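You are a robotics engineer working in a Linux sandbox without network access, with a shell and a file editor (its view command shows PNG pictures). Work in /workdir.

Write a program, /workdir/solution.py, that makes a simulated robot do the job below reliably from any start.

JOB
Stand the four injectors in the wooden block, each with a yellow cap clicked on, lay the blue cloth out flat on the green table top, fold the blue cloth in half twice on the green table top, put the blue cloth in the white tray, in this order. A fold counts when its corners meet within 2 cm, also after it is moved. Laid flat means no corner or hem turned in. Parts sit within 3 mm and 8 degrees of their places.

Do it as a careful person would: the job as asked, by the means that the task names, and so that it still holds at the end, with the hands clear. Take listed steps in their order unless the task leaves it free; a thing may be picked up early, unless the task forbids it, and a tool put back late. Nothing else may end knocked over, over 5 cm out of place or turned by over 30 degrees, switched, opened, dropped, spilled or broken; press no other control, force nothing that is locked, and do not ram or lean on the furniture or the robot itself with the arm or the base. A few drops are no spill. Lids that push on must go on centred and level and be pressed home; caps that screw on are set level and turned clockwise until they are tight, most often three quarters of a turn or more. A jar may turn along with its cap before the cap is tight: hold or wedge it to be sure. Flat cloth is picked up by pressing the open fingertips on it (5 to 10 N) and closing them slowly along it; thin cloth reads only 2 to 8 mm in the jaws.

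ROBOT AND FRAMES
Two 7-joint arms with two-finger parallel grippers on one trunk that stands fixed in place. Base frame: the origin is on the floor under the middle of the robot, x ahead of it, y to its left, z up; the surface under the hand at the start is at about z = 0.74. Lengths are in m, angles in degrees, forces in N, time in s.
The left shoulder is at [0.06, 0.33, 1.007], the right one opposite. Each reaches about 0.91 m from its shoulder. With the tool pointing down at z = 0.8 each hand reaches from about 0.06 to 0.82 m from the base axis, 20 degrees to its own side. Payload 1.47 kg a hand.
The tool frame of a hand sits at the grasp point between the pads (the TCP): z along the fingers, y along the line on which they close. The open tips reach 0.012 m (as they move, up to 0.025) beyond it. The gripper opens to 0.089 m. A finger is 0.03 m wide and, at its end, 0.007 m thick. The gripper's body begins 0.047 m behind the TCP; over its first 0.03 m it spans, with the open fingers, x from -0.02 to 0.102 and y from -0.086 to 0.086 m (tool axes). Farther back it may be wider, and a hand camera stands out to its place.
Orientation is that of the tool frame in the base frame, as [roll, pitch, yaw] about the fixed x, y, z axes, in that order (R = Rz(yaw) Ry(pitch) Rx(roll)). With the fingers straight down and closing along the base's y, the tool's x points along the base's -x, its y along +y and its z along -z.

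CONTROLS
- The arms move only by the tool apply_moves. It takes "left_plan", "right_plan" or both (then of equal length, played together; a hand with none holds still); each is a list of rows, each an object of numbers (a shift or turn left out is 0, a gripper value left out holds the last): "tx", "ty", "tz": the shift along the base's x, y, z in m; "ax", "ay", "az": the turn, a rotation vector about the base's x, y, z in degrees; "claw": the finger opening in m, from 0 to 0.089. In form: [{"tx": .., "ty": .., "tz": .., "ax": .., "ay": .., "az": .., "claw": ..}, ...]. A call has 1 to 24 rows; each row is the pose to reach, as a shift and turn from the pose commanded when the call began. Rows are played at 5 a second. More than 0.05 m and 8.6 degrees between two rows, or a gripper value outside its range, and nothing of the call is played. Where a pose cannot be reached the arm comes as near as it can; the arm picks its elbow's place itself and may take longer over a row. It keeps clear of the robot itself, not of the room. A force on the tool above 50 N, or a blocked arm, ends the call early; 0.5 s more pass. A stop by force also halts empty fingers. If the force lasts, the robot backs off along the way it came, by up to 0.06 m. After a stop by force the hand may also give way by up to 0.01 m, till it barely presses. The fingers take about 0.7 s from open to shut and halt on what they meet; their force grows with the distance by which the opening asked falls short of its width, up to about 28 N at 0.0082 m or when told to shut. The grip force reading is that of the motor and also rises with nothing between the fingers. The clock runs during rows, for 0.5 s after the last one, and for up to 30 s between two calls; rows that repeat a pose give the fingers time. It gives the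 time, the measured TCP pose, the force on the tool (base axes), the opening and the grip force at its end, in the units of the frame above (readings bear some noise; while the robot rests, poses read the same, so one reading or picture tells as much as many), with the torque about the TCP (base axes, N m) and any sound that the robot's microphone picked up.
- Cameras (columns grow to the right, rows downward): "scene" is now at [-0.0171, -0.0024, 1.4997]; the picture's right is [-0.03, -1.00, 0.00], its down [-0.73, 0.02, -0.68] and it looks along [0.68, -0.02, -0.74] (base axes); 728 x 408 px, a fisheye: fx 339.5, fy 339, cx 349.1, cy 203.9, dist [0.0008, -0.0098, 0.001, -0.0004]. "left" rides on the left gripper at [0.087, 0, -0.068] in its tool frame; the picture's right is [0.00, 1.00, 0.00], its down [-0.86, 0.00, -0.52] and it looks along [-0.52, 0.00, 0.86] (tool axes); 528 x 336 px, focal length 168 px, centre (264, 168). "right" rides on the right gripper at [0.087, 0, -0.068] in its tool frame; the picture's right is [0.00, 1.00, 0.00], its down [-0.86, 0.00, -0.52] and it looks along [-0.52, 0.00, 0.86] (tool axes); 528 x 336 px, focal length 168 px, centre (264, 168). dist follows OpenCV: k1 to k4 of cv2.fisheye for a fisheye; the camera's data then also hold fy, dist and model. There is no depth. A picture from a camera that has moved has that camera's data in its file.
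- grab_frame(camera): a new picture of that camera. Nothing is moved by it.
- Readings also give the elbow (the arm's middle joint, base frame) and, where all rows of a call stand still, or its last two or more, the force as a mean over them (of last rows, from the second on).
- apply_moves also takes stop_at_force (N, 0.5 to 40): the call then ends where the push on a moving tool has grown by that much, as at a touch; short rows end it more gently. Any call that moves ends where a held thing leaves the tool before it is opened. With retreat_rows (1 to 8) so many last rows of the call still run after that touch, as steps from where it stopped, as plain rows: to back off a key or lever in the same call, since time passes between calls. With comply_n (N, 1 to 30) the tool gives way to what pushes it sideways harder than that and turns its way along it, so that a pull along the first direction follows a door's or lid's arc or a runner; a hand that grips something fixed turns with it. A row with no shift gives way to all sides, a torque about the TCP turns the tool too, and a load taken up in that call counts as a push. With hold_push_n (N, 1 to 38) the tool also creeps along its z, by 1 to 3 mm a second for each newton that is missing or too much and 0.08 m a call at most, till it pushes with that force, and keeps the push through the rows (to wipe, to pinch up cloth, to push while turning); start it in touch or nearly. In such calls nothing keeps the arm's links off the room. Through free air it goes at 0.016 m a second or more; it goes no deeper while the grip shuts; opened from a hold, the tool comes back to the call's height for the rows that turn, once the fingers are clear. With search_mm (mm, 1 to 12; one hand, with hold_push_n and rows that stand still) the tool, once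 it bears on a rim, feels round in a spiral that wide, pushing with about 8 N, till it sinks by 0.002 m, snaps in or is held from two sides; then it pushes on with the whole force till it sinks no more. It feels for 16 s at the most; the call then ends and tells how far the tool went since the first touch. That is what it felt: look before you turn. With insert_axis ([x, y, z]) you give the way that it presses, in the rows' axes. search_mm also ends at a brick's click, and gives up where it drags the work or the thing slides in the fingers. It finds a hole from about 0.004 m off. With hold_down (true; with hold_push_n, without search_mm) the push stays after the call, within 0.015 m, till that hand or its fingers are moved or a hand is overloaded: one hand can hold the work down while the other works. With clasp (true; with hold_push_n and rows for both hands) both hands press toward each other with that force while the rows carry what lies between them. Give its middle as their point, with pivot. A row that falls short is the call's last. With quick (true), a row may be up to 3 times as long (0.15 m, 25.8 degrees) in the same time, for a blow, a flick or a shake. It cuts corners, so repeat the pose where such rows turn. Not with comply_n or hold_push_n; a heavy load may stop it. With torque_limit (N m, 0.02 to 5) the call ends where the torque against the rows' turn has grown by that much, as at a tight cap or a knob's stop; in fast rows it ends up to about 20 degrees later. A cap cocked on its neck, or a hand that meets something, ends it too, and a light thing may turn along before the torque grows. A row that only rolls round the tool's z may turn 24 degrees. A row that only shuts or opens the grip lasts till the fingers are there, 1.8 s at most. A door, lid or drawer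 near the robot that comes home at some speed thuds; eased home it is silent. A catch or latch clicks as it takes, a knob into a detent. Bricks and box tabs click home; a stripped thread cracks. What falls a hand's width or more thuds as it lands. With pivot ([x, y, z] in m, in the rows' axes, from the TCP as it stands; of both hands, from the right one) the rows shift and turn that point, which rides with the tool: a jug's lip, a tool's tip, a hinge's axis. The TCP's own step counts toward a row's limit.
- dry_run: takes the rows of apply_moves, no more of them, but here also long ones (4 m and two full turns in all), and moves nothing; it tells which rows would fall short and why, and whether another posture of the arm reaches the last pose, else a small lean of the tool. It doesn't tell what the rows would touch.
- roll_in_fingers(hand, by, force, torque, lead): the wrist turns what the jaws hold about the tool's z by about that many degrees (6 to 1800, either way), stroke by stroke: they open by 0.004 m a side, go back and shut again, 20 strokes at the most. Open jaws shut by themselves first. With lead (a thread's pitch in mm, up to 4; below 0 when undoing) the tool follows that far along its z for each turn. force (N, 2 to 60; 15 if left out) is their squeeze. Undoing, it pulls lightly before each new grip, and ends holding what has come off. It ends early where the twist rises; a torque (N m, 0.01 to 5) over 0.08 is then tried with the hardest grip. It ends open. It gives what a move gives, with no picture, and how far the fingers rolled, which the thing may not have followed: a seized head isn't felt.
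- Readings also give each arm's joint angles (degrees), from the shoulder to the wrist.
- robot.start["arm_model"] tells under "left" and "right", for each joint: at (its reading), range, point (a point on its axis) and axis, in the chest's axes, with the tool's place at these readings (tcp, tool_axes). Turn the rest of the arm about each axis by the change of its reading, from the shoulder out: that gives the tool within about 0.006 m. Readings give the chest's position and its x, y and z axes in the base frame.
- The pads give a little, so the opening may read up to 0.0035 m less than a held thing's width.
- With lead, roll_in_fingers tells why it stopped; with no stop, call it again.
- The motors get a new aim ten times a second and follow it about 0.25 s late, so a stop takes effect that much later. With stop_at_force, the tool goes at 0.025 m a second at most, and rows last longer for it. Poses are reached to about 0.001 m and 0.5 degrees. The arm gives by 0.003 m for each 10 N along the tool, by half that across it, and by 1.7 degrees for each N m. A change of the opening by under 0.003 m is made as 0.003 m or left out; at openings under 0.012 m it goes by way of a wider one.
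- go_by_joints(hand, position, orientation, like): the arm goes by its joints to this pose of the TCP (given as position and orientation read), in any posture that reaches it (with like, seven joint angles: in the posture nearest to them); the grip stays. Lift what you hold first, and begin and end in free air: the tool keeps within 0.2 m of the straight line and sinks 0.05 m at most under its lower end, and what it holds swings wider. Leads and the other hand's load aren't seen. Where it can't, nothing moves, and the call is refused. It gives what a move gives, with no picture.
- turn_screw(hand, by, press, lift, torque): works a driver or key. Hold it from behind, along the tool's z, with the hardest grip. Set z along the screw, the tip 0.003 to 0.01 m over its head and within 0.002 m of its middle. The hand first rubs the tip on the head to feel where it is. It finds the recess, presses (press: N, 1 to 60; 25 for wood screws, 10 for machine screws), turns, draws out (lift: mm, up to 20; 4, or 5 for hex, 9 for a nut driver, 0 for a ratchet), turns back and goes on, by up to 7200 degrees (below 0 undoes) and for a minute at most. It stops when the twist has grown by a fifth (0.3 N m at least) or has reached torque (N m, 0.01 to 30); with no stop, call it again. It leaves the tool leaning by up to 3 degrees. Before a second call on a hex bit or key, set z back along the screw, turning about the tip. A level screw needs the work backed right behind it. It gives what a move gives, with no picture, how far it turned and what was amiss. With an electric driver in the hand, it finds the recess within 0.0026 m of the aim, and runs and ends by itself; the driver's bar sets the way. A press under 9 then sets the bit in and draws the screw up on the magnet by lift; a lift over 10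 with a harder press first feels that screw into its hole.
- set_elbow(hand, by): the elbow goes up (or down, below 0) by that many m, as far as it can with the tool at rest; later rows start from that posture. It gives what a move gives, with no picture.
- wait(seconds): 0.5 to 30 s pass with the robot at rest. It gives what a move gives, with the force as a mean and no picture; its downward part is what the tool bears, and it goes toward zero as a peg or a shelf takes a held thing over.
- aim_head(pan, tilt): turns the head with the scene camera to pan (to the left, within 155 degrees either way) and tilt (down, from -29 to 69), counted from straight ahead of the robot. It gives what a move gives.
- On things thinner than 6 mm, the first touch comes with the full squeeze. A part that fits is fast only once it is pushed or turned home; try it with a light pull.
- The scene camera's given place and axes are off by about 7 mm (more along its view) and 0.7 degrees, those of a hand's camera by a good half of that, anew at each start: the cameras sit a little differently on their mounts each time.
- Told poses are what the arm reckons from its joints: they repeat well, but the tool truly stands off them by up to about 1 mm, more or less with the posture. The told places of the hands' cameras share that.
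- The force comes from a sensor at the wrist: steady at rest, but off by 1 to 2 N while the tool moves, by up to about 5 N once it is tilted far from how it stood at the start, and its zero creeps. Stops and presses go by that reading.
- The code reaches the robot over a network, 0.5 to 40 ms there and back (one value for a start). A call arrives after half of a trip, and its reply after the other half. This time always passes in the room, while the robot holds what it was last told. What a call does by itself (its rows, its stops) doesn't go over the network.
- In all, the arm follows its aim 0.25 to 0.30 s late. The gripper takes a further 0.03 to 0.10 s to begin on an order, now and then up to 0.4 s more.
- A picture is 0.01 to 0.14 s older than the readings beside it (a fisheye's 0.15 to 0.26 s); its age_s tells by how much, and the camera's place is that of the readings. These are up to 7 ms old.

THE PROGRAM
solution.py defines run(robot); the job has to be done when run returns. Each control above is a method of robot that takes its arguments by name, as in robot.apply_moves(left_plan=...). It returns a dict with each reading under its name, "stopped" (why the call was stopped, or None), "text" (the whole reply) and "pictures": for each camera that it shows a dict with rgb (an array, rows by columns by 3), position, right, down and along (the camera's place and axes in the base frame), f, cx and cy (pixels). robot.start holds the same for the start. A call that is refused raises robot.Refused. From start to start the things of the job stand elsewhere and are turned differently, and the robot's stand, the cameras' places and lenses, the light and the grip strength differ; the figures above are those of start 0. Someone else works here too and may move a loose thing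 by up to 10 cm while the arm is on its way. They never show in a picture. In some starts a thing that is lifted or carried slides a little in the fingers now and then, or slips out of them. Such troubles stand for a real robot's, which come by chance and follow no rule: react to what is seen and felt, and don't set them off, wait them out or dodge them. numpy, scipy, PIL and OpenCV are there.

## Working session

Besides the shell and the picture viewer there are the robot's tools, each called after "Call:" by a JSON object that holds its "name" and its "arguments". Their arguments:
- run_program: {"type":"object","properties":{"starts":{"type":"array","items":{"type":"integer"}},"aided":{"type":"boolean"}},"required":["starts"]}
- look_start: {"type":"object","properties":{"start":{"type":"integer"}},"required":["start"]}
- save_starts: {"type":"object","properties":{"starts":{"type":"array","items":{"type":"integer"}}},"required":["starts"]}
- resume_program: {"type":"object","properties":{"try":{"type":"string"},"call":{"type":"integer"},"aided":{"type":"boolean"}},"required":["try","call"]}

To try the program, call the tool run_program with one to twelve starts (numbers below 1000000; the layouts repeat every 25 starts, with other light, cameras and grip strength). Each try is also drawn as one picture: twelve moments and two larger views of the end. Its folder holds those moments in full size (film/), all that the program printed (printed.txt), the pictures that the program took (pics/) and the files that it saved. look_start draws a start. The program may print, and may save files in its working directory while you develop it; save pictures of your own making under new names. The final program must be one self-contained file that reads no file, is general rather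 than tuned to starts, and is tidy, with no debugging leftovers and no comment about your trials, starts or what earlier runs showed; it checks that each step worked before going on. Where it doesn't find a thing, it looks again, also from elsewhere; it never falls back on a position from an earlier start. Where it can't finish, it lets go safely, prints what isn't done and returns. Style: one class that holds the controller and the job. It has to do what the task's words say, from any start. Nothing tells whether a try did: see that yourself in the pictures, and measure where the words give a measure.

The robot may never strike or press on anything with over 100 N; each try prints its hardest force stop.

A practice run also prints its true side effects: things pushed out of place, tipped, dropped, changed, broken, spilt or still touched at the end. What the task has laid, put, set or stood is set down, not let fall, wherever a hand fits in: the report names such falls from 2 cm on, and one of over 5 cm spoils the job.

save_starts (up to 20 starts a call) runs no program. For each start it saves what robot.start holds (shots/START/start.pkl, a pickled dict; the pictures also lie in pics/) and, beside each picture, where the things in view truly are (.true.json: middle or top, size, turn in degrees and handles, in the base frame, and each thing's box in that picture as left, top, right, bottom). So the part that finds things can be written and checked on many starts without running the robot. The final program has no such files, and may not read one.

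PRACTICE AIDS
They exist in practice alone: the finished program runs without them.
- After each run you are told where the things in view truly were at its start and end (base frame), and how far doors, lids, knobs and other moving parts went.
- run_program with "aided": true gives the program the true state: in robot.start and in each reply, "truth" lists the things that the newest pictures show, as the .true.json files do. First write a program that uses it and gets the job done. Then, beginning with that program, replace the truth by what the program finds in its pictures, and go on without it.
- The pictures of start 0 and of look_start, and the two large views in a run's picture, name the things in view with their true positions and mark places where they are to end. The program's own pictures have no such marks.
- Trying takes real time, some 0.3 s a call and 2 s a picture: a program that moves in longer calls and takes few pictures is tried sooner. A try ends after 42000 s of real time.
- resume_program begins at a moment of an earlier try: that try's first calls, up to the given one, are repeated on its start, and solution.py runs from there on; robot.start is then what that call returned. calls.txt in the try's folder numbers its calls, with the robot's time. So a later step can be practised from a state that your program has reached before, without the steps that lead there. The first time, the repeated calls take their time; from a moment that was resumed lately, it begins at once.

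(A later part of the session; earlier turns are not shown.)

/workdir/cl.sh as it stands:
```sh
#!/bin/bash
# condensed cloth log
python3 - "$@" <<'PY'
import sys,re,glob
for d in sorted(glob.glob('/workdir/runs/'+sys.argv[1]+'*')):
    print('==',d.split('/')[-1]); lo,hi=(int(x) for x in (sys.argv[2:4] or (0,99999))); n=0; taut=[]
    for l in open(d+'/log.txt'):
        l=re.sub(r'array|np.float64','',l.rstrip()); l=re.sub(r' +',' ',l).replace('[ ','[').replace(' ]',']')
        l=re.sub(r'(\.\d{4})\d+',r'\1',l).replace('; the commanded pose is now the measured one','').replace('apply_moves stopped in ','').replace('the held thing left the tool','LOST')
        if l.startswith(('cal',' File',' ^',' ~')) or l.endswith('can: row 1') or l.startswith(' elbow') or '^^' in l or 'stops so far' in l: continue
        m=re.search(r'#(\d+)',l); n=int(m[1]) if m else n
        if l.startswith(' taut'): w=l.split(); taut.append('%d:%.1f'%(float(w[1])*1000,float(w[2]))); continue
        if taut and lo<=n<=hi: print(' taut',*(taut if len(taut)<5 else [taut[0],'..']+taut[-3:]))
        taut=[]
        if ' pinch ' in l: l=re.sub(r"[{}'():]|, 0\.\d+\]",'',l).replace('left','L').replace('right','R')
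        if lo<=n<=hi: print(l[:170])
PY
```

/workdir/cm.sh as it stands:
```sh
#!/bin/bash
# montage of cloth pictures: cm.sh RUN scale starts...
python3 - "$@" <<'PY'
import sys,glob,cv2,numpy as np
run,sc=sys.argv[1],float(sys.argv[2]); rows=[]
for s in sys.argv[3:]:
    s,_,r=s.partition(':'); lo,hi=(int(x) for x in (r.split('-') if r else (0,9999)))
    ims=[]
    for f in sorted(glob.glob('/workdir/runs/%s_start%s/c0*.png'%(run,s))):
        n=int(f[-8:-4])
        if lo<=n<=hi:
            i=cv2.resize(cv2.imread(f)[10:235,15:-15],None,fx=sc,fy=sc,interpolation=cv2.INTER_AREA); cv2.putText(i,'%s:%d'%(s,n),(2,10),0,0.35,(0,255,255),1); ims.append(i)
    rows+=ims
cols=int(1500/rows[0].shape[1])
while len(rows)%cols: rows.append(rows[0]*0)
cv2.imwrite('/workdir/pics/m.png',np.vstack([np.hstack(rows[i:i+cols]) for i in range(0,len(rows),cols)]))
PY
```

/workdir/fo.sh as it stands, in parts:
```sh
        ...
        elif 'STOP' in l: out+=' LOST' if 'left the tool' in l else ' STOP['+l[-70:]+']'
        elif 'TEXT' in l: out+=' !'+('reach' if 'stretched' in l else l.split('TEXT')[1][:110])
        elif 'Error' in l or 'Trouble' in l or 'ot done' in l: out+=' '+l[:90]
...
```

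```bash
cd /workdir && cat dev/14_cloth.py dev/15_folding.py
```

```text
    # ------------------------------------------------------------------ handling the cloth

    def choose_spot(self):
        """The roomiest place near the table's front edge for the cloth to lie flat."""
        scene, board = self.scene, self.scene.boxes["board"]
        grid = level_grid(at(board.top + [0.1, -0.4, 0], scene.table + 0.008), (0.3, 0.4), 0.005)
        views = [self.watch("right", at(board.top + [0.08, side, 0], scene.table + 0.36), grid[20:-20:20, 20:-20:20].reshape(-1, 3), attitude(0, -15))
                 for side in (-0.55, -0.4)]
        taken = ndimage.binary_dilation(evidence(views, "gaudy", grid)[0] > 0.45) & (inside_by(scene.edges, grid) > 0.02)
        taken |= np.min([box_distance(box, grid) for box in scene.boxes.values()], axis=0) < 0.003
        room = ndimage.distance_transform_cdt(~taken, metric="chessboard") * 0.005 - CLOTH / 2
        brink = np.abs(inside_by(scene.edges, grid) - CLOTH / 2 - 0.022)
        score = np.minimum(room, 0.04) - 2 * brink - 0.05 * np.abs(grid[..., 1] - board.top[1] + 0.35)
        self.taken = grid[taken]
        self.spot = at(grid[np.unravel_index(np.argmax(score), score.shape)], scene.table)
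        if DEBUG: print('spot', self.spot - board.top, room.flat[np.argmax(score)])

    def see_cloth(self, hand="right", near=None, sides=(0.06, -0.06), height=0.37, whole=True):
        """Look at the cloth from above, and from other places if it is not all in view."""
        near, cloth = self.spot if near is None else near, None
        for shift in ((0, 0), (0, -0.25), (0.15, 0), (0, 0.15)):
            middle = at((near if cloth is None else cloth.middle) + at(shift, 0) * (cloth is None), self.scene.table)
            targets = middle + lattice((-0.17, 0, 0.17), (-0.22, 0, 0.22), [0])
            views = [self.watch(hand, middle + [0, side, height], targets, attitude(0, -15)) for side in sides]
            cloth = find_cloth(views, self.scene)
            if cloth is not None and (not whole or cloth.whole and apart(cloth.middle, middle) < 0.2):
                break
        if cloth is None:
            raise Trouble("the blue cloth is not to be seen on the table")
        cloth.views = views
        return cloth

    def awkwardness(self, hand, poses, opening):
        """The arm's worst strain at some poses, and much more where the hand lacks room there."""
        points = placed(gripper_points(opening), poses)
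        fingers = gripper_points(opening)[:, 2] > -0.02
        points[:, fingers, 2] = np.maximum(points[:, fingers, 2], self.scene.table + 0.009)
        gap = clearance(obstacles(self.scene), points).min()
        return max(0.9, *(strain(self.posture(hand, *pose)) for pose in poses)) + 500 * max(0.01 - gap, 0)

    def pinch_pose(self, hand, spot, yaw, opening, pitches=range(-32, 25, 8)):
        """How awkward it is to have both open fingertips just above the table at a spot, and the best pose for it."""
        options = []
        for pitch in pitches:
            axes = attitude(yaw, pitch)
            place = at(spot, self.scene.table + 0.006 + 0.012 * abs(axes[2, 0])) - axes[:, 2] * tip_reach(opening)
            options.append((self.awkwardness(hand, [(place, axes), (place + UP * 0.07, axes)], opening) + abs(pitch) / 40, (place, axes)))
        return min(options, key=lambda option: option[0])

    def come_down(self, poses, opening):
        for hand in sorted(poses, key=lambda hand: apart(self.position(hand), self.spot)):
            self.travel(hand, self.leaning(hand, poses[hand][0] + UP * 0.07, poses[hand][1]), opening)
        self.follow({hand: [pose] for hand, pose in poses.items()}, step=0.02)

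    def pinch(self, spots, opening=0.046, force=9, least=0.0018):
        """Press the open fingertips on the cloth and close them along it; spots gives each hand its place and yaw."""
        hands = list(spots)
        for wider, aside in ((0, 0), (0.007, 0.003), (0.014, -0.003)):
            options = {hand: self.pinch_pose(hand, spot + heading(yaw + 90) * aside, yaw, opening + wider, *pitches)
                       for hand, (spot, yaw, *pitches) in spots.items() if hand in hands}
            if max(cost for cost, _ in options.values()) > 4:
                return False
            self.come_down({hand: pose for hand, (_, pose) in options.items()}, opening + wider)
            self.call("apply_moves", **{hand + "_plan": [{}] * 3 for hand in hands}, hold_push_n=force)
            openings = [*np.arange(opening + wider - 0.007, 0.0125, -0.007), 0, 0, 0, 0]
            rows = [{"claw": float(width), "tx": 0.0002 * (-1) ** index} for index, width in enumerate(openings)]
            self.call("apply_moves", **{hand + "_plan": rows for hand in hands}, hold_push_n=force)
            self.follow({hand: [self.position(hand) + UP * 0.012] for hand in hands}, step=0.01)
            if DEBUG: print('  #%d pinch' % self.n, {hand: ((self.tips(hand) - self.spot).round(3), round(spots[hand][1]), self.width(hand)) for hand in hands})
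            hands = [hand for hand in hands if not least < self.width(hand) < 0.0095]
            if not hands:
                return True
            self.let_go(*hands)
        return False

    def tips(self, hand):
        """Where the shut fingertips are."""
        return self.position(hand) + TIP * self.axes(hand)[:, 2]

    def has_cloth(self, *hands):
        return all(0.0008 < self.width(hand) < 0.02 for hand in hands)

    def pinch_tip(self, hand, tip, inward, goal, depth=0.031):
        """The spot for a ridge along the middle of a tip, with the yaw from which its heading turns best to the goal."""
        spot, turn = tip + inward * depth, wrap(goal - bearing(inward))
        azimuth = self.azimuth(hand, spot)
        turn += azimuth - self.azimuth(hand, self.spot)
        self.facing[hand] = min((0, 180), key=lambda flip: max(abs(wrap(bearing(inward) + flip - azimuth) + part * turn) for part in (0, 1)))
        return {hand: (spot, bearing(inward) + self.facing[hand])}

    def carry(self, paths, headings, step=0.03, roll=0.0, slant=0.0):
        """Lead the fingertips through their points, the held cloth turned to these headings as far as the wrists allow."""
        poses = {}
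        for hand, path in paths.items():
            axes, azimuth = self.axes(hand), self.azimuth(hand, self.position(hand))
            yaw = azimuth + wrap(bearing(axes[:, 0] + np.cross(axes[:, 1], -UP)) - azimuth)
            yaw += wrap(headings[hand] + self.facing[hand] - yaw)
            yaws = [np.clip(yaw, *(self.azimuth(hand, point) + np.array([-155, 155]))) for point in path]
            poses[hand] = [self.leaning(hand, point, trailing(yaw, roll, slant), TIP) for point, yaw in zip(path, yaws)]
        self.follow(poses, step=step)
        return self.has_cloth(*paths)

    def lift(self, hands, by):
        self.follow({hand: [self.leaning(hand, self.tips(hand) + by, self.axes(hand), TIP)] for hand in hands}, step=0.02)

    def let_go(self, *hands, opening=0.03):
        self.grip(hands, opening)
        backs = {hand: self.position(hand) - self.axes(hand)[:, 2] * 0.045 for hand in hands}
        self.follow({hand: [back, back + UP * 0.05] for hand, back in backs.items()}, step=0.02)

    def set_down(self):
        """Bring the cloth down well within the table, if a hand still has it, and let go."""
        hands = [hand for hand in HANDS if self.has_cloth(hand)]
        for hand in set(HANDS) - set(hands):
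            self.park(hand)
        if hands and max(self.tips(hand)[2] for hand in hands) > self.scene.table + 0.03:
            middle = np.mean([self.tips(hand) for hand in hands], axis=0)
            ways = at(self.spot + [0.03, -0.03, 0], middle[2]) - middle, self.spot + [0.03, -0.03, 0.025] - middle
            self.follow({hand: [self.position(hand) + way for way in ways] for hand in hands}, step=0.03)
        if hands:
            self.let_go(*hands)
        if "left" in hands:
            self.park("left")

    def tighten(self, most):
        """Draw the hands apart until the cloth between them is taut; give half their distance."""
        way = unit(self.position("left") - self.position("right"))
        self.call("wait", seconds=0.5)
        rest = (self.force("right") - self.force("left")) @ way / 2
        while True:
            half = np.linalg.norm(self.tips("left") - self.tips("right")) / 2
            pull = (self.force("right") - self.force("left")) @ way / 2 - rest
            if DEBUG: print('   taut %.4f %.2f' % (half, pull), self.width("left"), self.width("right"))
            if pull > 0.8 or half > most or not self.has_cloth(*HANDS):
                return half
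            if not self.follow({hand: [self.position(hand) + way * SIDE[hand] * 0.003] for hand in HANDS}):
                return half

    def clear_until(self, start, end):
        """The farthest point on the way from start to end that leaves room for the fingers."""
        points = start + np.linspace(0, 1, 41)[:, None] * (end - start)
        room = np.minimum(np.linalg.norm(points[:, None, :2] - self.taken[:, :2], axis=2).min(axis=1) - 0.03, inside_by(self.scene.edges, points) - 0.012)
        blocked = np.flatnonzero(room < min(room[0], 0))
        return points[blocked[0] - 1] if len(blocked) else end

    def stroke_poses(self, hand, start, end, way, lean):
        """The poses with the shut fingertips just above the ends of a stroke, broadside to a direction and leaning that way."""
        options = []
        for shorter, side, tilt in product((0, 0.02, 0.04, 0.06), (90, -90), (lean, lean - 15, lean - 30)):
            axes = spin(np.cross(UP, [max(way[0], 0), way[1], 0]) * np.radians(tilt)) @ attitude(bearing(way) + side)
            poses = [self.leaning(hand, at(spot, self.scene.table + 0.009), axes, TIP) for spot in (start - way * shorter, end)]
            twist = abs(wrap(bearing(way) + side - self.azimuth(hand, start)))
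            options.append((self.awkwardness(hand, poses, 0.0) + 40 * shorter + (lean - tilt) / 40 + twist / 400, poses))
        return min(options, key=lambda option: option[0])[1]

    def drag(self, strokes, force=7):
        """Press the shut fingertips on the cloth and draw them along; strokes gives each hand its start and end."""
        middle, poses = np.mean([start for start, _ in strokes.values()], axis=0), {}
        for hand, (start, end) in strokes.items():
            way, lean = (start - middle, 12) if len(strokes) > 1 else (end - start, 0)
            poses[hand] = self.stroke_poses(hand, start, self.clear_until(start, end), unit(at(way, 0)), lean)
        self.come_down({hand: first for hand, (first, _) in poses.items()}, 0.0)
        self.call("apply_moves", **{hand + "_plan": [{}] * 3 for hand in poses}, hold_push_n=force)
        self.follow({hand: [(last[0] + UP * (self.position(hand) - first[0]), last[1])] for hand, (first, last) in poses.items()},
                    step=0.015, hold_push_n=force)
        if DEBUG: print('  #%d drag' % self.n, *[(hand[0], ((strokes[hand][0] - self.spot)[:2] * 1000).round(), ((self.tips(hand) - self.spot) * 1000).round(), self.force(hand).round()) for hand in strokes])
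        self.lift(strokes, UP * 0.07)

    def rim_spot(self, cloth, way):
        """A place on the table just within the cloth's rim, as far out in a direction as there is one."""
        outline = cloth.outline[inside_by(self.scene.edges, cloth.outline) > 0]
        offsets = outline - cloth.middle
        rim = outline[np.argmax(offsets @ way - 0.3 * np.abs(offsets @ np.cross(UP, way)))]
        return rim + inward_from(cloth, rim) * 0.02

    def fetch(self, cloth):
        """Drag the cloth by its rim across its spot."""
        way = unit(at(self.spot + [0.04, 0, 0] - cloth.middle, 0))
        self.drag({"right": (self.rim_spot(cloth, heading(bearing(way) + 20)), self.spot + [0.04, 0, 0] + way * 0.09)})

    def pull_out(self, cloth, direction):
        """Draw two opposite places of the cloth's rim apart, toward where they belong when it lies flat."""
        ways = {hand: heading(direction) * SIDE[hand] for hand in HANDS}
        self.drag({hand: (self.rim_spot(cloth, way), self.spot + way * (CLOTH / 2 - 0.012) / np.abs(way).max()) for hand, way in ways.items()})

    def take_edge(self, cloth, edge):
        """Pinch the two corners at the ends of an edge."""
        spots = {}
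        for hand, tip in zip(HANDS, edge):
            spots.update(self.pinch_tip(hand, tip, inward_from(cloth, tip), -SIDE[hand] * 135))
        return self.pinch(spots)

    def carry_edge(self, middles, half, turn=0.0):
        """Lead the middle of the edge that the hands hold through these points, turned so far from lying across."""
        return self.carry({hand: [middle + heading(turn + 90) * SIDE[hand] * half for middle in middles] for hand in HANDS},
                          {hand: turn - SIDE[hand] * 135 for hand in HANDS})

    def lay_flat(self):
        """Let the cloth hang from two corners in front of the table, and draw it on over the edge, which combs it out."""
        left, right = map(self.tips, HANDS)
        half, turn = min(apart(left, right) / 2 - 0.005, 0.118), wrap(bearing(left - right) - 90)
        middle, brink = at((left + right) / 2, self.spot[2]), self.spot - [inside_by(self.scene.edges, self.spot), 0, 0]
        self.lift(HANDS, UP * 0.04)
        for part in (0.0, 0.33, 0.67, 1.0):
            if not self.carry_edge([middle + (self.spot - middle) * part + UP * (0.15 + 0.18 * part)], half, turn * (1 - part)):
                return False
        half = self.tighten(0.15)
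        path = [(-0.035, 0.33), (-0.035, 0.14), (0.04, 0.07), (0.14, 0.03), (0.25, 0.012)]
        return self.carry_edge([brink + [x, 0, z] for x, z in path] + [self.spot + [0.135, 0, 0.005]], half)

    def shake_out(self, cloth):
        """Let the cloth hang from one corner, so that its folds fall open, and draw it on to the table again."""
        tip = min(cloth.corners, key=lambda corner: corner[0] + corner[1])
        if self.pinch(self.pinch_tip("right", tip, inward_from(cloth, tip), 90), 0.04, 5):
            path = [(0, -0.08, 0.2), (0, 0.08, 0.46), (0, 0.08, 0.4), (0.02, -0.05, 0.15), (0.03, -0.2, 0.02)]
            self.carry({"right": [self.spot + point for point in path]}, {"right": 90})

    def spread_cloth(self, folded):
        """Pull the cloth out, comb it over the table's edge and square it up, until it lies flat at its spot."""
        squares, pulls, combs, diagonal = 0, 0, 0, 0
        targets = self.spot + np.array([heading(angle) for angle in (-135, -45, 45, 135)]) * CLOTH / np.sqrt(2)
        for step in range(40):
            cloth = self.see_cloth()
            misses = np.linalg.norm(cloth.corners - targets, axis=1)
            edge = next((edge for edge in whole_edges(cloth) if abs(edge.turn) < 105), None)
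            if DEBUG: print('  flat %.4f' % unflatness(cloth), (misses * 1000).round(), edge and (round(edge.cost, 1), round(edge.turn)))
            if unflatness(cloth) < 0.006 + 0.001 * squares + 0.002 * combs and misses.max() < 0.025:
                return cloth
            if apart(cloth.middle, self.spot) > 0.14:
                self.fetch(cloth)
            elif folded or pulls > 7:
                self.shake_out(cloth)
                folded, pulls = False, 0
            elif cloth.share > 0.85 and misses.max() < 0.08 and squares < 4:
                diagonal = 1 - diagonal if squares else np.argmax(misses[:2] + misses[2:])
                self.pull_out(cloth, 45 + 90 * diagonal)
                squares += 1
            elif edge and (pulls >= 4 or cloth.share > 0.7) and edge.cost < 2.2 + 0.1 * pulls ** 2:
                if self.take_edge(cloth, edge.ends):
                    self.lay_flat()
                squares, pulls, combs, folded = 0, 0, combs + 1, False
            else:
                self.pull_out(cloth, (25, 160, 70, 115)[step % 4])
                pulls += 1
            self.set_down()
        raise Trouble("the blue cloth does not come to lie flat")

    # ------------------------------------------------------------------ folding the cloth

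    def first_fold(self, cloth):
        """Lift the cloth by the middles of two sides and draw it down doubled, with the crease ahead."""
        end = self.spot + [0.04, 0, 0]
        left, right = (edge_of(cloth, 1) + edge_of(cloth, -1)) / 2
        along = unit(right - left)
        self.facing, headings = dict.fromkeys(HANDS, 0), dict.fromkeys(HANDS, -90)
        if not self.pinch({"left": (left + along * 0.018, bearing(along)), "right": (right - along * 0.018, bearing(along))}):
            return False
        half = apart(*map(self.tips, HANDS)) / 2
        self.lift(HANDS, UP * 0.08)
        path = [(-0.2, 0.19), (-0.2, 0.16), (-0.15, 0.115), (-0.09, 0.07), (-0.04, 0.025), (0, 0.011)]
        if not self.carry({hand: [end + [x, SIDE[hand] * half, z] for x, z in path] for hand in HANDS}, headings, 0.025, -22):
            return False
        self.let_go(*HANDS, opening=0.022)
        return True

    def crease_poses(self, far, lean, middle, half, roll):
        """The poses of two hands that hold a crease back to back, one of them farther away, leaning apart."""
        poses = {}
        for hand, sign, pitch in ((far, 1, lean), (OTHER[far], -1, 22 - lean)):
            for easing in range(0, 30, 5):
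                axes = spin([-np.radians(roll + SIDE[hand] * easing), 0, 0]) @ attitude(90 - 90 * sign, pitch)
                poses[hand] = (middle + [sign * half, 0, 0] - TIP * axes[:, 2], axes)
                if within_reach(self.posture(hand, *poses[hand])) or middle[2] < self.scene.table + 0.005:
                    break
        return poses

    def second_fold(self, cloth):
        """Lift the doubled cloth by the middles of its long sides and draw it down doubled again, with the crease to the left."""
        closed, loose = edge_of(cloth, 1).mean(axis=0), edge_of(cloth, -1).mean(axis=0)
        along, here = unit(closed - loose), (closed + loose) / 2
        path = self.v["path2"]

        def effort(choice):
            far, lean, x = choice
            stops = [(here, 0)] + [(self.spot + [x, y, z], roll) for y, z, roll in (path[1], path[-1])]
            return sum(strain(self.posture(hand, *pose)) ** 4 for middle, roll in stops
                       for hand, pose in self.crease_poses(far, lean, middle, 0.056, roll).items()) + abs(lean - 11) / 80 - 2 * x

        far, lean, x = min(product(HANDS, (-3, 4, 11, 18), (-0.07, -0.03, 0.01, 0.05)), key=effort)
        if DEBUG: print('  fold2', far, lean, x, effort((far, lean, x)))
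        if not self.pinch({far: (closed - along * 0.02, bearing(along), [lean]),
                           OTHER[far]: (loose + along * 0.02, bearing(-along), [22 - lean])}, self.v["op2"], 12, 0.003):
            return None
        half = apart(*map(self.tips, HANDS)) / 2
        self.follow({hand: [self.position(hand) + UP * 0.15] for hand in HANDS}, step=0.02)
        poses = [self.crease_poses(far, lean, self.spot + [x, y, z], half, roll) for y, z, roll in path]
        self.follow({hand: [pose[hand] for pose in poses[:2]] for hand in HANDS}, step=0.025)
        self.cl("hang2")
        self.follow({hand: [pose[hand] for pose in poses[2:]] for hand in HANDS}, step=0.025)
        place = (self.tips("left") + self.tips("right")) / 2
        self.let_go(*HANDS, opening=0.022)
        return place

    def skimming(self, spot, axes, opening):
        """The pose with the tip of the lower finger just above the table at a spot."""
        tip = axes @ [0, np.sign(-axes[2, 1]) * (opening / 2 + 0.007), tip_reach(opening)]
        return at(spot, self.scene.table + 0.002 + 0.012 * abs(axes[2, 0])) - tip, axes

    def tray_poses(self, slant, turn, short):
        """The poses that draw the cloth by its crease over the tray's rim and lay it in, turned and short of the middle by so much."""
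        tray = self.scene.boxes["tray"]
        axes, middle = trailing(tray.yaw + turn, -35, slant), at(tray.top, self.scene.table) - tray.turn[:, 0] * short
        return [(middle + tray.turn[:, 1] * y + UP * z - TIP * axes[:, 2], axes)
                for y, z in ((-0.19, 0.05), (-0.08, 0.06), (0.03, 0.045), (0.075, 0.034), (0.068, 0.017))]

    def put_in_tray(self, cloth):
        """Take the folded cloth by its crease, draw it over the tray's rim and lay it in."""
        central = cloth.outline[np.abs(cloth.outline[:, 0] - cloth.middle[0]) < 0.02]
        crease = (cloth.middle[0], central[:, 1].max() - self.v["under"])

        def effort(choice):
            slant, turn, short = choice
            poses = [self.skimming(crease, trailing(0, self.v["roll3"] + slant / 3, slant), 0.036), *self.tray_poses(*choice)]
            return max(0.7, *(strain(self.posture("left", *pose)) for pose in poses)) + slant / 100 + turn / 60 + short * 10

        slant, turn, short = min(product(range(0, 48, 4), (0, 6, 12, 20), (0, 0.015)), key=effort)
        place, axes = self.skimming(crease, trailing(0, self.v["roll3"] + slant / 3, slant), 0.036)
        self.travel("left", (place + [0, 0.03, 0.06], axes), 0.036)
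        self.follow({"left": [place + [0, 0.03, 0], place]}, step=0.012)
        self.cl("retake", "left")
        self.grip("left", 0)
        if DEBUG: print('  retake', slant, turn, short, effort((slant, turn, short)), self.width("left"), self.force("left"))
        self.follow({"left": [place + [0, 0.025, 0.015], *self.tray_poses(slant, turn, short)]}, step=0.022)
        held = self.has_cloth("left")
        self.let_go("left", opening=0.022)
        return held
```

```bash
cd /workdir && cat dev/dbg.py dev/e18.py dev/off.py
```

```text
import time, pickle, builtins, os
np.set_printoptions(precision=4,suppress=True,linewidth=200,legacy='1.25')
_log=open('log.txt','w')
def print(*a,**k): builtins.print(*a,file=_log,flush=True,**k)
START=int(os.getcwd().split('start')[-1]) if 'start' in os.getcwd() else 0
DEBUG=1
class Dbg(Job):
    truth=None; n=0; limit=900; dumps=0
    def call(s,name,**k):
        s.n+=1
        if s.n>s.limit: raise RuntimeError('call limit')
        o=Job.call(s,name,**k)
        if o.get('truth'):
            s.truth=o['truth']
            for t in s.truth: s.seen[t['name'],tuple(t.get('centre',()))]=t
        if o.get('stopped') and not k.get('stop_at_force'): print('  #%d STOP'%s.n,name,o['stopped'])
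        for line in o['text'].split('\n'):
            if line.strip() and line!='taken' and not line.startswith(('stopped in','left_','right_','clock','chest','head pan','left joints','right joints','truth','stops so far')): print('  #%d TEXT'%s.n,line[:300])
        return o
    def follow(s,paths,**k):
        ok=Job.follow(s,paths,**k)
        if not ok and not s.state.get('stopped') and max(np.linalg.norm(s.position(h)-(p[-1][0] if isinstance(p[-1],tuple) else p[-1])) for h,p in paths.items())>0.012:
            for h in paths: print('  #%d SHORT'%s.n,h,paths[h][-1][0],s.position(h),s.joints(h))
        return ok
    def true(s,n): return [t for t in (s.truth or s.robot.start.get('truth') or []) if t['name']==n]
    def survey(s):
        Job.survey(s); sc=s.scene; b=sc.boxes['board'].top
        T=[t for t in s.seen.values()] if s.truth else []
        I=lambda v:'(%s)'%','.join('%d'%round(x) for x in v)
        out=[]
        for t in sc.things:
            if t.seat[0]=='loose':
                e=''
                c=[x for x in T if t.kind in x['name'] and 'board' not in x['name']]
                if c:
                    x=min(c,key=lambda x:np.linalg.norm(t.place-x['centre'])); d=np.linalg.norm(t.place-x['centre'])
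                    if 0.03>d>0.0045: e+='!err%d'%(d*1000)
                    if abs(np.degrees(np.arccos(np.clip(t.axis[2],-1,1)))-x['tilt'])>12 and d<0.03: e+='!tilt%d'%x['tilt']
                out.append(t.kind[0]+I((t.place-b)*1000)+('^' if t.axis[2]>.9 else 'v' if t.axis[2]<-.9 else '%d'%bearing(t.axis))+e)
        print('#%d S%d blk%s%.0f'%(s.n,len(sc.views),I((sc.boxes['block'].top-b)[:2]*1000),sc.boxes['block'].yaw),''.join(t.kind[0]+t.seat[0][0]+str(t.seat[1]) for t in sc.things if t.seat[0]!='loose'),*out)
        if s.dumps<getattr(s,'maxdumps',0) or len(sc.things)!=8 and s.dumps<3:
            s.dumps+=1; pickle.dump(dict(pics=[v.picture for v in sc.views],mount=s.mounts['left'],gain=s.gains['left'],truth=T,boxes=sc.boxes,edges=sc.edges,area=sc.area,heaps=sc.heaps,things=sc.things),open('survey%d.pkl'%s.n,'wb'))
        s.seen={}; s.save()
    def save(s):
        sc=Record(**{k:v for k,v in vars(s.scene).items() if k!='views'})
        pickle.dump(dict({k:v for k,v in vars(s).items() if k not in ('robot','state','scene','seen','truth','n','limit','cloth')},scene=sc),open('st%d.pkl'%s.n,'wb'))
    def load(s,f): vars(s).update(pickle.load(open('/workdir/runs/'+f+'.pkl','rb')))
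    def take(s,p):
        A=lambda m:'(%d,%d,%d)'%tuple(Rotation.from_matrix(m@DOWN).as_euler('ZYX',degrees=True).round()); I=lambda v:'(%s)'%','.join('%d'%round(x*1000) for x in v); b=s.scene.boxes['board'].top
        print('  #%d TAKE'%s.n,p.thing.kind[0]+I(p.thing.place-b),'c%.1f'%p.cost,A(p.axes),'->',A(p.axes_there),I(p.goal.place-b),'E'*p.hold.endwise,I([p.hold.along,p.hold.local[0],p.hold.opening]))
        return Job.take(s,p)
    seen={}
    def pic(s,c): return s.call('grab_frame',camera=c)['pictures'][c]
    def see_cloth(s,*a,**k):
        c=Job.see_cloth(s,*a,**k); t=s.true('blue cloth'); I=lambda v:'(%s)'%','.join('%d'%round(x*1000) for x in v)
        print('#%d %.0fs CLOTH %.3f'%(s.n,s.state['clock'],c.share),*([t[0]['lies_open'],t[0]['top_z']]+[I(k-s.spot) for k in t[0]['own_corners']] if t else []))
        g=level_grid(s.spot,(0.25,0.3),0.002); im=from_above(c.views[-1],g)[0].clip(0,255).astype(np.uint8).copy(); P=lambda p:tuple(int(x) for x in ((np.array(p)-g[0,0])[1::-1]/0.002).round())
        for k,a in sharp_tips(c): cv2.circle(im,P(k),2,(255,255,0) if a<120 else (0,0,0),1)
        for k in (t[0]['own_corners'] if t else []): cv2.circle(im,P(k),1,(255,0,0),-1)
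        cv2.imwrite('c%04d.png'%s.n,im[::-1,::-1,::-1]); s.save()
        return c
    def cl(s,tag='',cam='scene'):
        s.pic(cam)
        for c in s.true('blue cloth'):
            print('#%d %.0f %s'%(s.n,s.state['clock'],tag),*['(%s)'%','.join('%d'%round(x*1000) for x in k-s.spot) for k in c['own_corners']],'w',s.width('left'),s.width('right'))
            return np.array(c['own_corners'])
def spread(k): return max(np.linalg.norm(a-b) for a in k for b in k)
V=dict(op2=0.056,roll3=-50,under=0.004,path2=[(-0.19,0.17,0),(-0.19,0.145,0),(-0.10,0.112,6),(-0.055,0.08,12),(-0.01,0.03,20),(0.025,0.012,20),(0.03,0.007,20)])
def run(robot):
    j=Dbg(robot); t0=time.time(); j.load(FROM[START]); j.scene.views=[]; j.v=V
    try:
        j.second_fold(j.see_cloth()); j.set_down(); c=j.see_cloth(); j.park('right')
        j.put_in_tray(c)
        print('DONE',j.n,j.state['clock'],time.time()-t0)
    except Exception:
        import traceback; print(traceback.format_exc())
FROM={1:'033_start1/st209',2:'033_start2/st201',4:'033_start4/st208',6:'033_start6/st228',7:'033_start7/st211',0:'033_start0/st248'}
import pickle,time,sys,glob,json
DEBUG=1
exec(''.join(open(p).read() for p in sorted(glob.glob('/workdir/dev/[0-9][0-9]_*.py'))))
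np.set_printoptions(precision=3,suppress=True,linewidth=200)
class R: start=pickle.load(open('/workdir/shots/0/start.pkl','rb'))
def synth(bx,by,things,blk=(-8,0),tray=(0.26,-0.06),basket=0):
    j=Job(R); sc=j.scene; b=np.array([bx,by,0.752])
    sc.boxes={'block':make_box(b+[blk[0]/1000,blk[1]/1000,0.05],0,SIZES['block']),'rack':make_box(b+[0.09,0,0.048],0,SIZES['rack']),'tray':make_box(b+[*tray,0.01],0,SIZES['tray']),'basket':make_box(b+[-0.01,0.272+basket,0.033],0,SIZES['basket'])}
    j.place_board(); sc.edges=np.array([[-1,0,-(bx-0.16)],[0,-1,-(by-0.785)]]); sc.views=[]
    for k,p,a in things:
        sc.things.append(make_thing({'i':'injector','c':'cap'}[k],b+np.array(p)/1000,UP if a=='^' else -UP if a=='v' else heading(a)))
    return j
A=lambda m:'(%d,%d,%d)'%tuple(Rotation.from_matrix(m@DOWN).as_euler('ZYX',degrees=True).round())
def show(p):
    print(None if p is None else ('c%.1f'%p.cost,A(p.axes),A(p.axes_there),p.goal.place,p.goal.axis,vars(p.hold)))
def pic(run,n):
    f=glob.glob('/workdir/runs/%s/pics/%03d_*.json'%(run,n))[0]; p=json.load(open(f)); p['rgb']=cv2.imread(f[:-4]+'png')[...,::-1]; return p
def nums(run,cam='left'): return sorted(int(f.split('/')[-1].split('_')[0]) for f in glob.glob('/workdir/runs/%s/pics/*_%s.png'%(run,cam)))
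def state(run,n):
    j=Job(R); vars(j).update(pickle.load(open('/workdir/runs/%s/st%d.pkl'%(run,n),'rb'))); j.scene.views=[]; return j
def tile(ims,cols,sc=1,name='/workdir/pics/m.png'):
    ims=[np.clip(i if i.ndim==3 else np.dstack([i]*3),0,255).astype(np.uint8) for i in ims]
    ims=[cv2.resize(i,None,fx=sc,fy=sc,interpolation=cv2.INTER_CUBIC if sc>1 else cv2.INTER_AREA) for i in ims]
    H=max(i.shape[0] for i in ims);W=max(i.shape[1] for i in ims)
    ims=[np.pad(i,((0,H-i.shape[0]),(0,W-i.shape[1]),(0,0))) for i in ims]
    while len(ims)%cols: ims.append(ims[0]*0)
    cv2.imwrite(name,np.vstack([np.hstack(ims[i:i+cols]) for i in range(0,len(ims),cols)])[...,::-1])
```

```bash
cd /workdir && python3 - <<'E'
s=open('fo.sh').read()
s=s.replace("        elif 'TEXT' in l:","        elif l.endswith('can: row 1') or 'TEXT elbow' in l: pass\n        elif 'TEXT' in l:")
open('fo.sh','w').write(s)
E
./fo.sh 037 | grep -A1 F1 | cut -c1-420; ./cm.sh 037 0.62 83
```

```text
 F1 #212 m7 [-6 0] [-2 1] left 11 0.05 Pl36,r120 Pr40 hang(-8,-13 -21,-9 -15,2 z[23 30 51 46]) | #242 0.285 mis2 0.013 SP36 (-10,3 -24,25 -14,33) top765
 R s8 t0 w0.0021 | #254 0.305 tray [-0.113 -0.100] [0.090 0.107] SP68 (-9,3 -31,60 -11,33) top771
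--
 F1 #147 m5 [0 2] [-2 1] right 18 0.05 Pr19,l55 Pr48 hang(-10,-11 -11,-15 2,7 z[4 3 10 8]) | #177 0.268 mis2 0.014 SP19 (-9,-5 -13,-2 -3,13) top765
 R s0 t0 w0.0041 | #189 0.279 tray [-0.095 -0.080] [0.092 0.093] SP14 (-9,0 -11,2 -1,7) top775
--
 F1 #235 m8 [2 0] [2 -1] right 18 0.05 Pr40,l100 Pl68 hang(25,49 20,24 11,13 z[74 46 43 45]) | #264 0.281 mis2 0.017 SP34 (17,-2 22,-23 11,-20) top766
 R s0 t0 w0.0024 | #276 0.289 tray [-0.09 -0.088] [0.092 0.086] SP32 (21,-11 24,-18 14,-17) top767
--
 F1 #228 m7 [-2 0] [-3 0] left 11 -0.07 Pl31,r44 hang(62,-23 12,-1 -3,8 z[19 1 38 27]) | #251 0.279 mis2 0.023 SP73 (56,-31 7,5 -4,11) top77
 R s16 t20 w0.002 | #264 0.310 tray [-0.087 -0.085] [0.119 0.110] SP71 (68,0 14,20 -2,5) top775
--
 F1 #204 m7 [2 -4] [1 2] right 18 0.05 Pr40,l40 hang(4,14 7,-3 10,-5 z[17 13 8 4]) | #227 0.271 mis2 0.006 SP20 (2,6 6,-7 11,-11) top761
 R s8 t0 w0.0024 | #239 0.277 tray [-0.074 -0.085] [0.094 0.09 ] SP16 (3,3 6,-7 10,-11) top764
--
 F1 #219 m7 [-7 1] [-8 -1] right 18 0.05 Pr36,l52 hang(6,-2 -2,-4 2,7 z[4 5 9 7]) | #241 0.263 mis2 0.007 SP15 (4,-2 -1,-3 -4,10) top757
 R s0 t0 w0.0028 | #253 0.277 tray [-0.084 -0.083] [0.084 0.084] SP10 (4,-2 1,-4 -2,5) top766
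--
 F1 #322 m7 [3 4] [2 3] right 18 0.05 Pr36,l65 hang(4,17 3,15 10,10 z[9 7 1 3]) | #344 0.276 mis2 0.007 SP18 (-2,13 0,1 4,-3) top756
 R s12 t0 w0.002 | #356 0.277 tray [-0.082 -0.094] [0.105 0.093] SP14 (0,11 0,2 3,-2) top759
--
 F1 #249 m5 [-3 313] [0 311] right 11 -0.03 Pr61,l34 ! left hand out of reach, approached as far as the arm can: row 4 (row 4: the arm would meet the other arm; sho hang(-10,-14 -10,8 5,8 z[7 32 19 5]) ! left hand out of reach, approached as far as the arm can: row 3 (row 3: the arm would meet the other arm; sho ! left hand out of reach, approached as far as the arm can: row 3 (row 3: the arm would meet the other arm
 R s44 t0 w0.003 | #290 0.191 tray [-0.079 -0.026] [0.094 0.096] SP39 (-3,7 -4,36 7,-1) top775
--
 F1 #196 m5 [-3 -1] [-1 1] left 18 -0.03 Pl32,r72 hang(31,-33 3,-25 18,22 z[26 5 31 29]) | #218 0.276 mis2 0.011 SP35 (23,-25 3,-7 9,7) top759
 R s0 t0 w0.002 | #230 0.283 tray [-0.081 -0.088] [0.086 0.084] SP31 (24,-15 2,1 4,8) top772
--
 F1 #217 m5 [-1 315] [0 315] right 11 -0.03 Pr40,l61 hang(-9,1 -3,25 1,22 z[5 23 8 3]) | #241 0.273 mis2 0.009 SP15 (-2,8 -5,14 3,4) top761
 R s24 t6 w0.0032 | #254 0.276 tray [-0.102 -0.084] [0.063 0.084] SP11 (-2,5 -6,9 1,2) top76
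--
 F1 #345 m8 [9 -4] [1 -1] right 18 0.05 Pr19,l23 Pr65,l57 hang(30,14 15,14 17,-3 z[47 23 20 25]) | #376 0.272 mis2 0.017 SP25 (17,-3 14,-12 15,-16) top773
 R s12 t6 w0.0019 | #390 0.282 tray [-0.079 -0.088] [0.107 0.099] SP27 (12,-4 11,-13 15,-17) top775
```

View /workdir/pics/m.png

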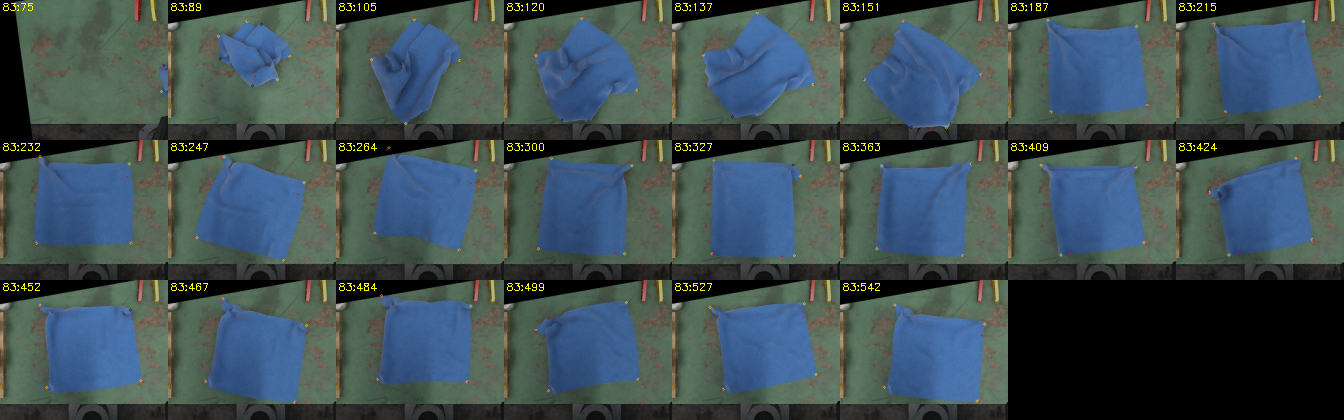

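```bash
cd /workdir && ./cl.sh 037_start83 150 430 | grep -v taut | cut -c1-150; ./cm.sh 037 1.35 83:187-424
```

```text
== 037_start83
#151 295s CLOTH 0.787 0.79 0.766 (166,69,1) (-12,-189,1) (-188,-22,-62) (-24,195,1)
 flat 0.0627 [87. 168. 88. 134.] (1.4, -35)
 #157 pinch L [0.136, 0.058, 19, 0.0026, R [-0.01 , -0.153, 91, 0.0
 #164 pinch R [-0.013, -0.152, 91, 0.0026
#187 372s CLOTH 0.849 0.83 0.759 (171,134,3) (102,-149,2) (-113,-179,7) (-133,134,1)
 flat 0.0418 [51. 15. 15. 34.] (1.9, -4)
 #194 pinch L [0.141, 0.123, 37, 0.0029, R [0.121, -0.125, 323, 0.0029
#215 432s CLOTH 0.838 0.82 0.762 (152,150,5) (119,-137,1) (-84,-196,7) (-135,113,1)
 flat 0.0363 [83. 19. 7. 51.] (3.6, -78)
 #221 drag ('l', ([-97., 100.]), ([-64., 140., 3.]), ([-1., -2., 9.])) ('r', ([82., -136.]), ([68., -141., 1.]), ([2., 1., 7.]))
#232 469s CLOTH 0.837 0.82 0.764 (170,149,1) (112,-140,1) (-105,-154,7) (-105,157,1)
 flat 0.0294 [51. 10. 27. 55.] (3.1, -5)
 #237 drag ('l', ([161., 132.]), ([143., 66., 5.]), ([0., 1., 5.])) ('r', ([-89., -137.]), ([-143., -67., 2.]), ([-0., -2., 6.]))
#247 506s CLOTH 0.819 0.8 0.773 (172,95,1) (55,-150,1) (-160,-104,6) (-83,183,1)
 flat 0.0328 [53. 65. 71. 77.] (3.6, 71)
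 #253 drag ('l', ([-100., 50.]), ([-140., 52., 1.]), ([2., 1., 7.])) ('r', ([111., -39.]), ([143., -50., 3.]), ([-2., 0., 7.]))
#264 547s CLOTH 0.800 0.78 0.761 (200,106,1) (92,-164,1) (-126,-129,6) (-74,146,1)
 flat 0.0265 [43. 37. 78. 86.] (2.5, 81)
 #271 pinch L [-0.051, 0.121, -53, 0.0, R [0.184, 0.088, 28, 0.0032
 #273 TEXT left hand out of reach, approached as far as the arm can: row 5 (row 5: the arm would meet the other arm; short by 0.017 m and 0.0 degrees)
 #273 SHORT left 0.5395 [0.5397 0.0968 0.8331] [13.4 21.8 13.4 112.5 -6.5 46. -22.2]
 #274 TEXT left hand out of reach, approached as far as the arm can: row 3 (row 3: the arm would meet the other arm; short by 0.005 m and 0.0 degrees)
 #278 pinch L [-0.048, 0.123, -53, 0.0019
#300 622s CLOTH 0.810 0.8 0.773 (158,-130,1) (-137,-91,1) (-120,163,4) (177,118,1)
 flat 0.0302 [43. 15. 43. 38.] (1.0, 82)
 #307 pinch L [-0.096, 0.136, -50, 0.0026, R [0.146, 0.107, 30, 0.0019
#327 677s CLOTH 0.835 0.82 0.764 (-145,-84,1) (-139,138,13) (161,134,14) (112,-150,1)
 flat 0.0276 [35. 29. 21. 23.] (1.0, 89)
 #334 STOP row 4 (left hand): LOST
 #334 pinch L [-0.116, 0.119, -49, 0.0, R [0.145, 0.119, 42, 0.0026
 #336 TEXT left hand out of reach, approached as far as the arm can: row 6 (row 6: the arm would meet the other arm; short by 0.014 m and 0.0 degrees)
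 #336 SHORT left 0.4746 [0.4744 0.0941 0.8537] [3. 11.2 27.3 124.7 -7.1 45.4 -14.5]
 #341 pinch L [-0.111, 0.12 , -49, 0.0026
#363 755s CLOTH 0.811 0.79 0.766 (-126,124,1) (158,112,1) (153,-154,9) (-145,-130,1)
 flat 0.0257 [32. 4. 22. 35.] (1.5, -95)
 #370 STOP row 4 (right hand): LOST
 #370 pinch L [0.141, -0.132, 306, 0.0029, R [-0.121, -0.105, 44, 0.0
 #372 TEXT right hand out of reach, approached as far as the arm can: row 6 (row 6: the arm would meet the other arm; short by 0.015 m and 0.0 degrees
 #372 SHORT right 0.4698 [0.4696 -0.1301 0.8521] [-105.5 -10.3 130.9 129.1 10.7 44.7 -25.4]
 #377 pinch R [-0.121, -0.103, 44, 0.0096
 #379 TEXT right hand out of reach, approached as far as the arm can: row 6 (row 6: the arm would meet the other arm; short by 0.017 m and 0.0 degrees
 #379 SHORT right 0.4692 [0.469 -0.1286 0.8512] [-102.9 -10.9 128.2 129.2 12.6 44.5 -27.]
 #384 pinch R [-0.117, -0.106, 44, 0.0029
#409 848s CLOTH 0.783 0.78 0.774 (-104,-172,1) (-134,72,1) (155,162,4) (147,-140,1)
 flat 0.0459 [57. 18. 11. 57.] (3.1, 102)
 #414 drag ('l', ([140., 147.]), ([53., 142., 2.]), ([2., 0., 6.])) ('r', ([-86., -153.]), ([-53., -144., 2.]), ([-2., 0., 6.]))
#424 885s CLOTH 0.742 0.73 0.779 (-93,-173,1) (-136,70,1) (62,165,2) (175,-121,4)
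 flat 0.0418 [69. 41. 93. 57.] (1.9, 21)
```

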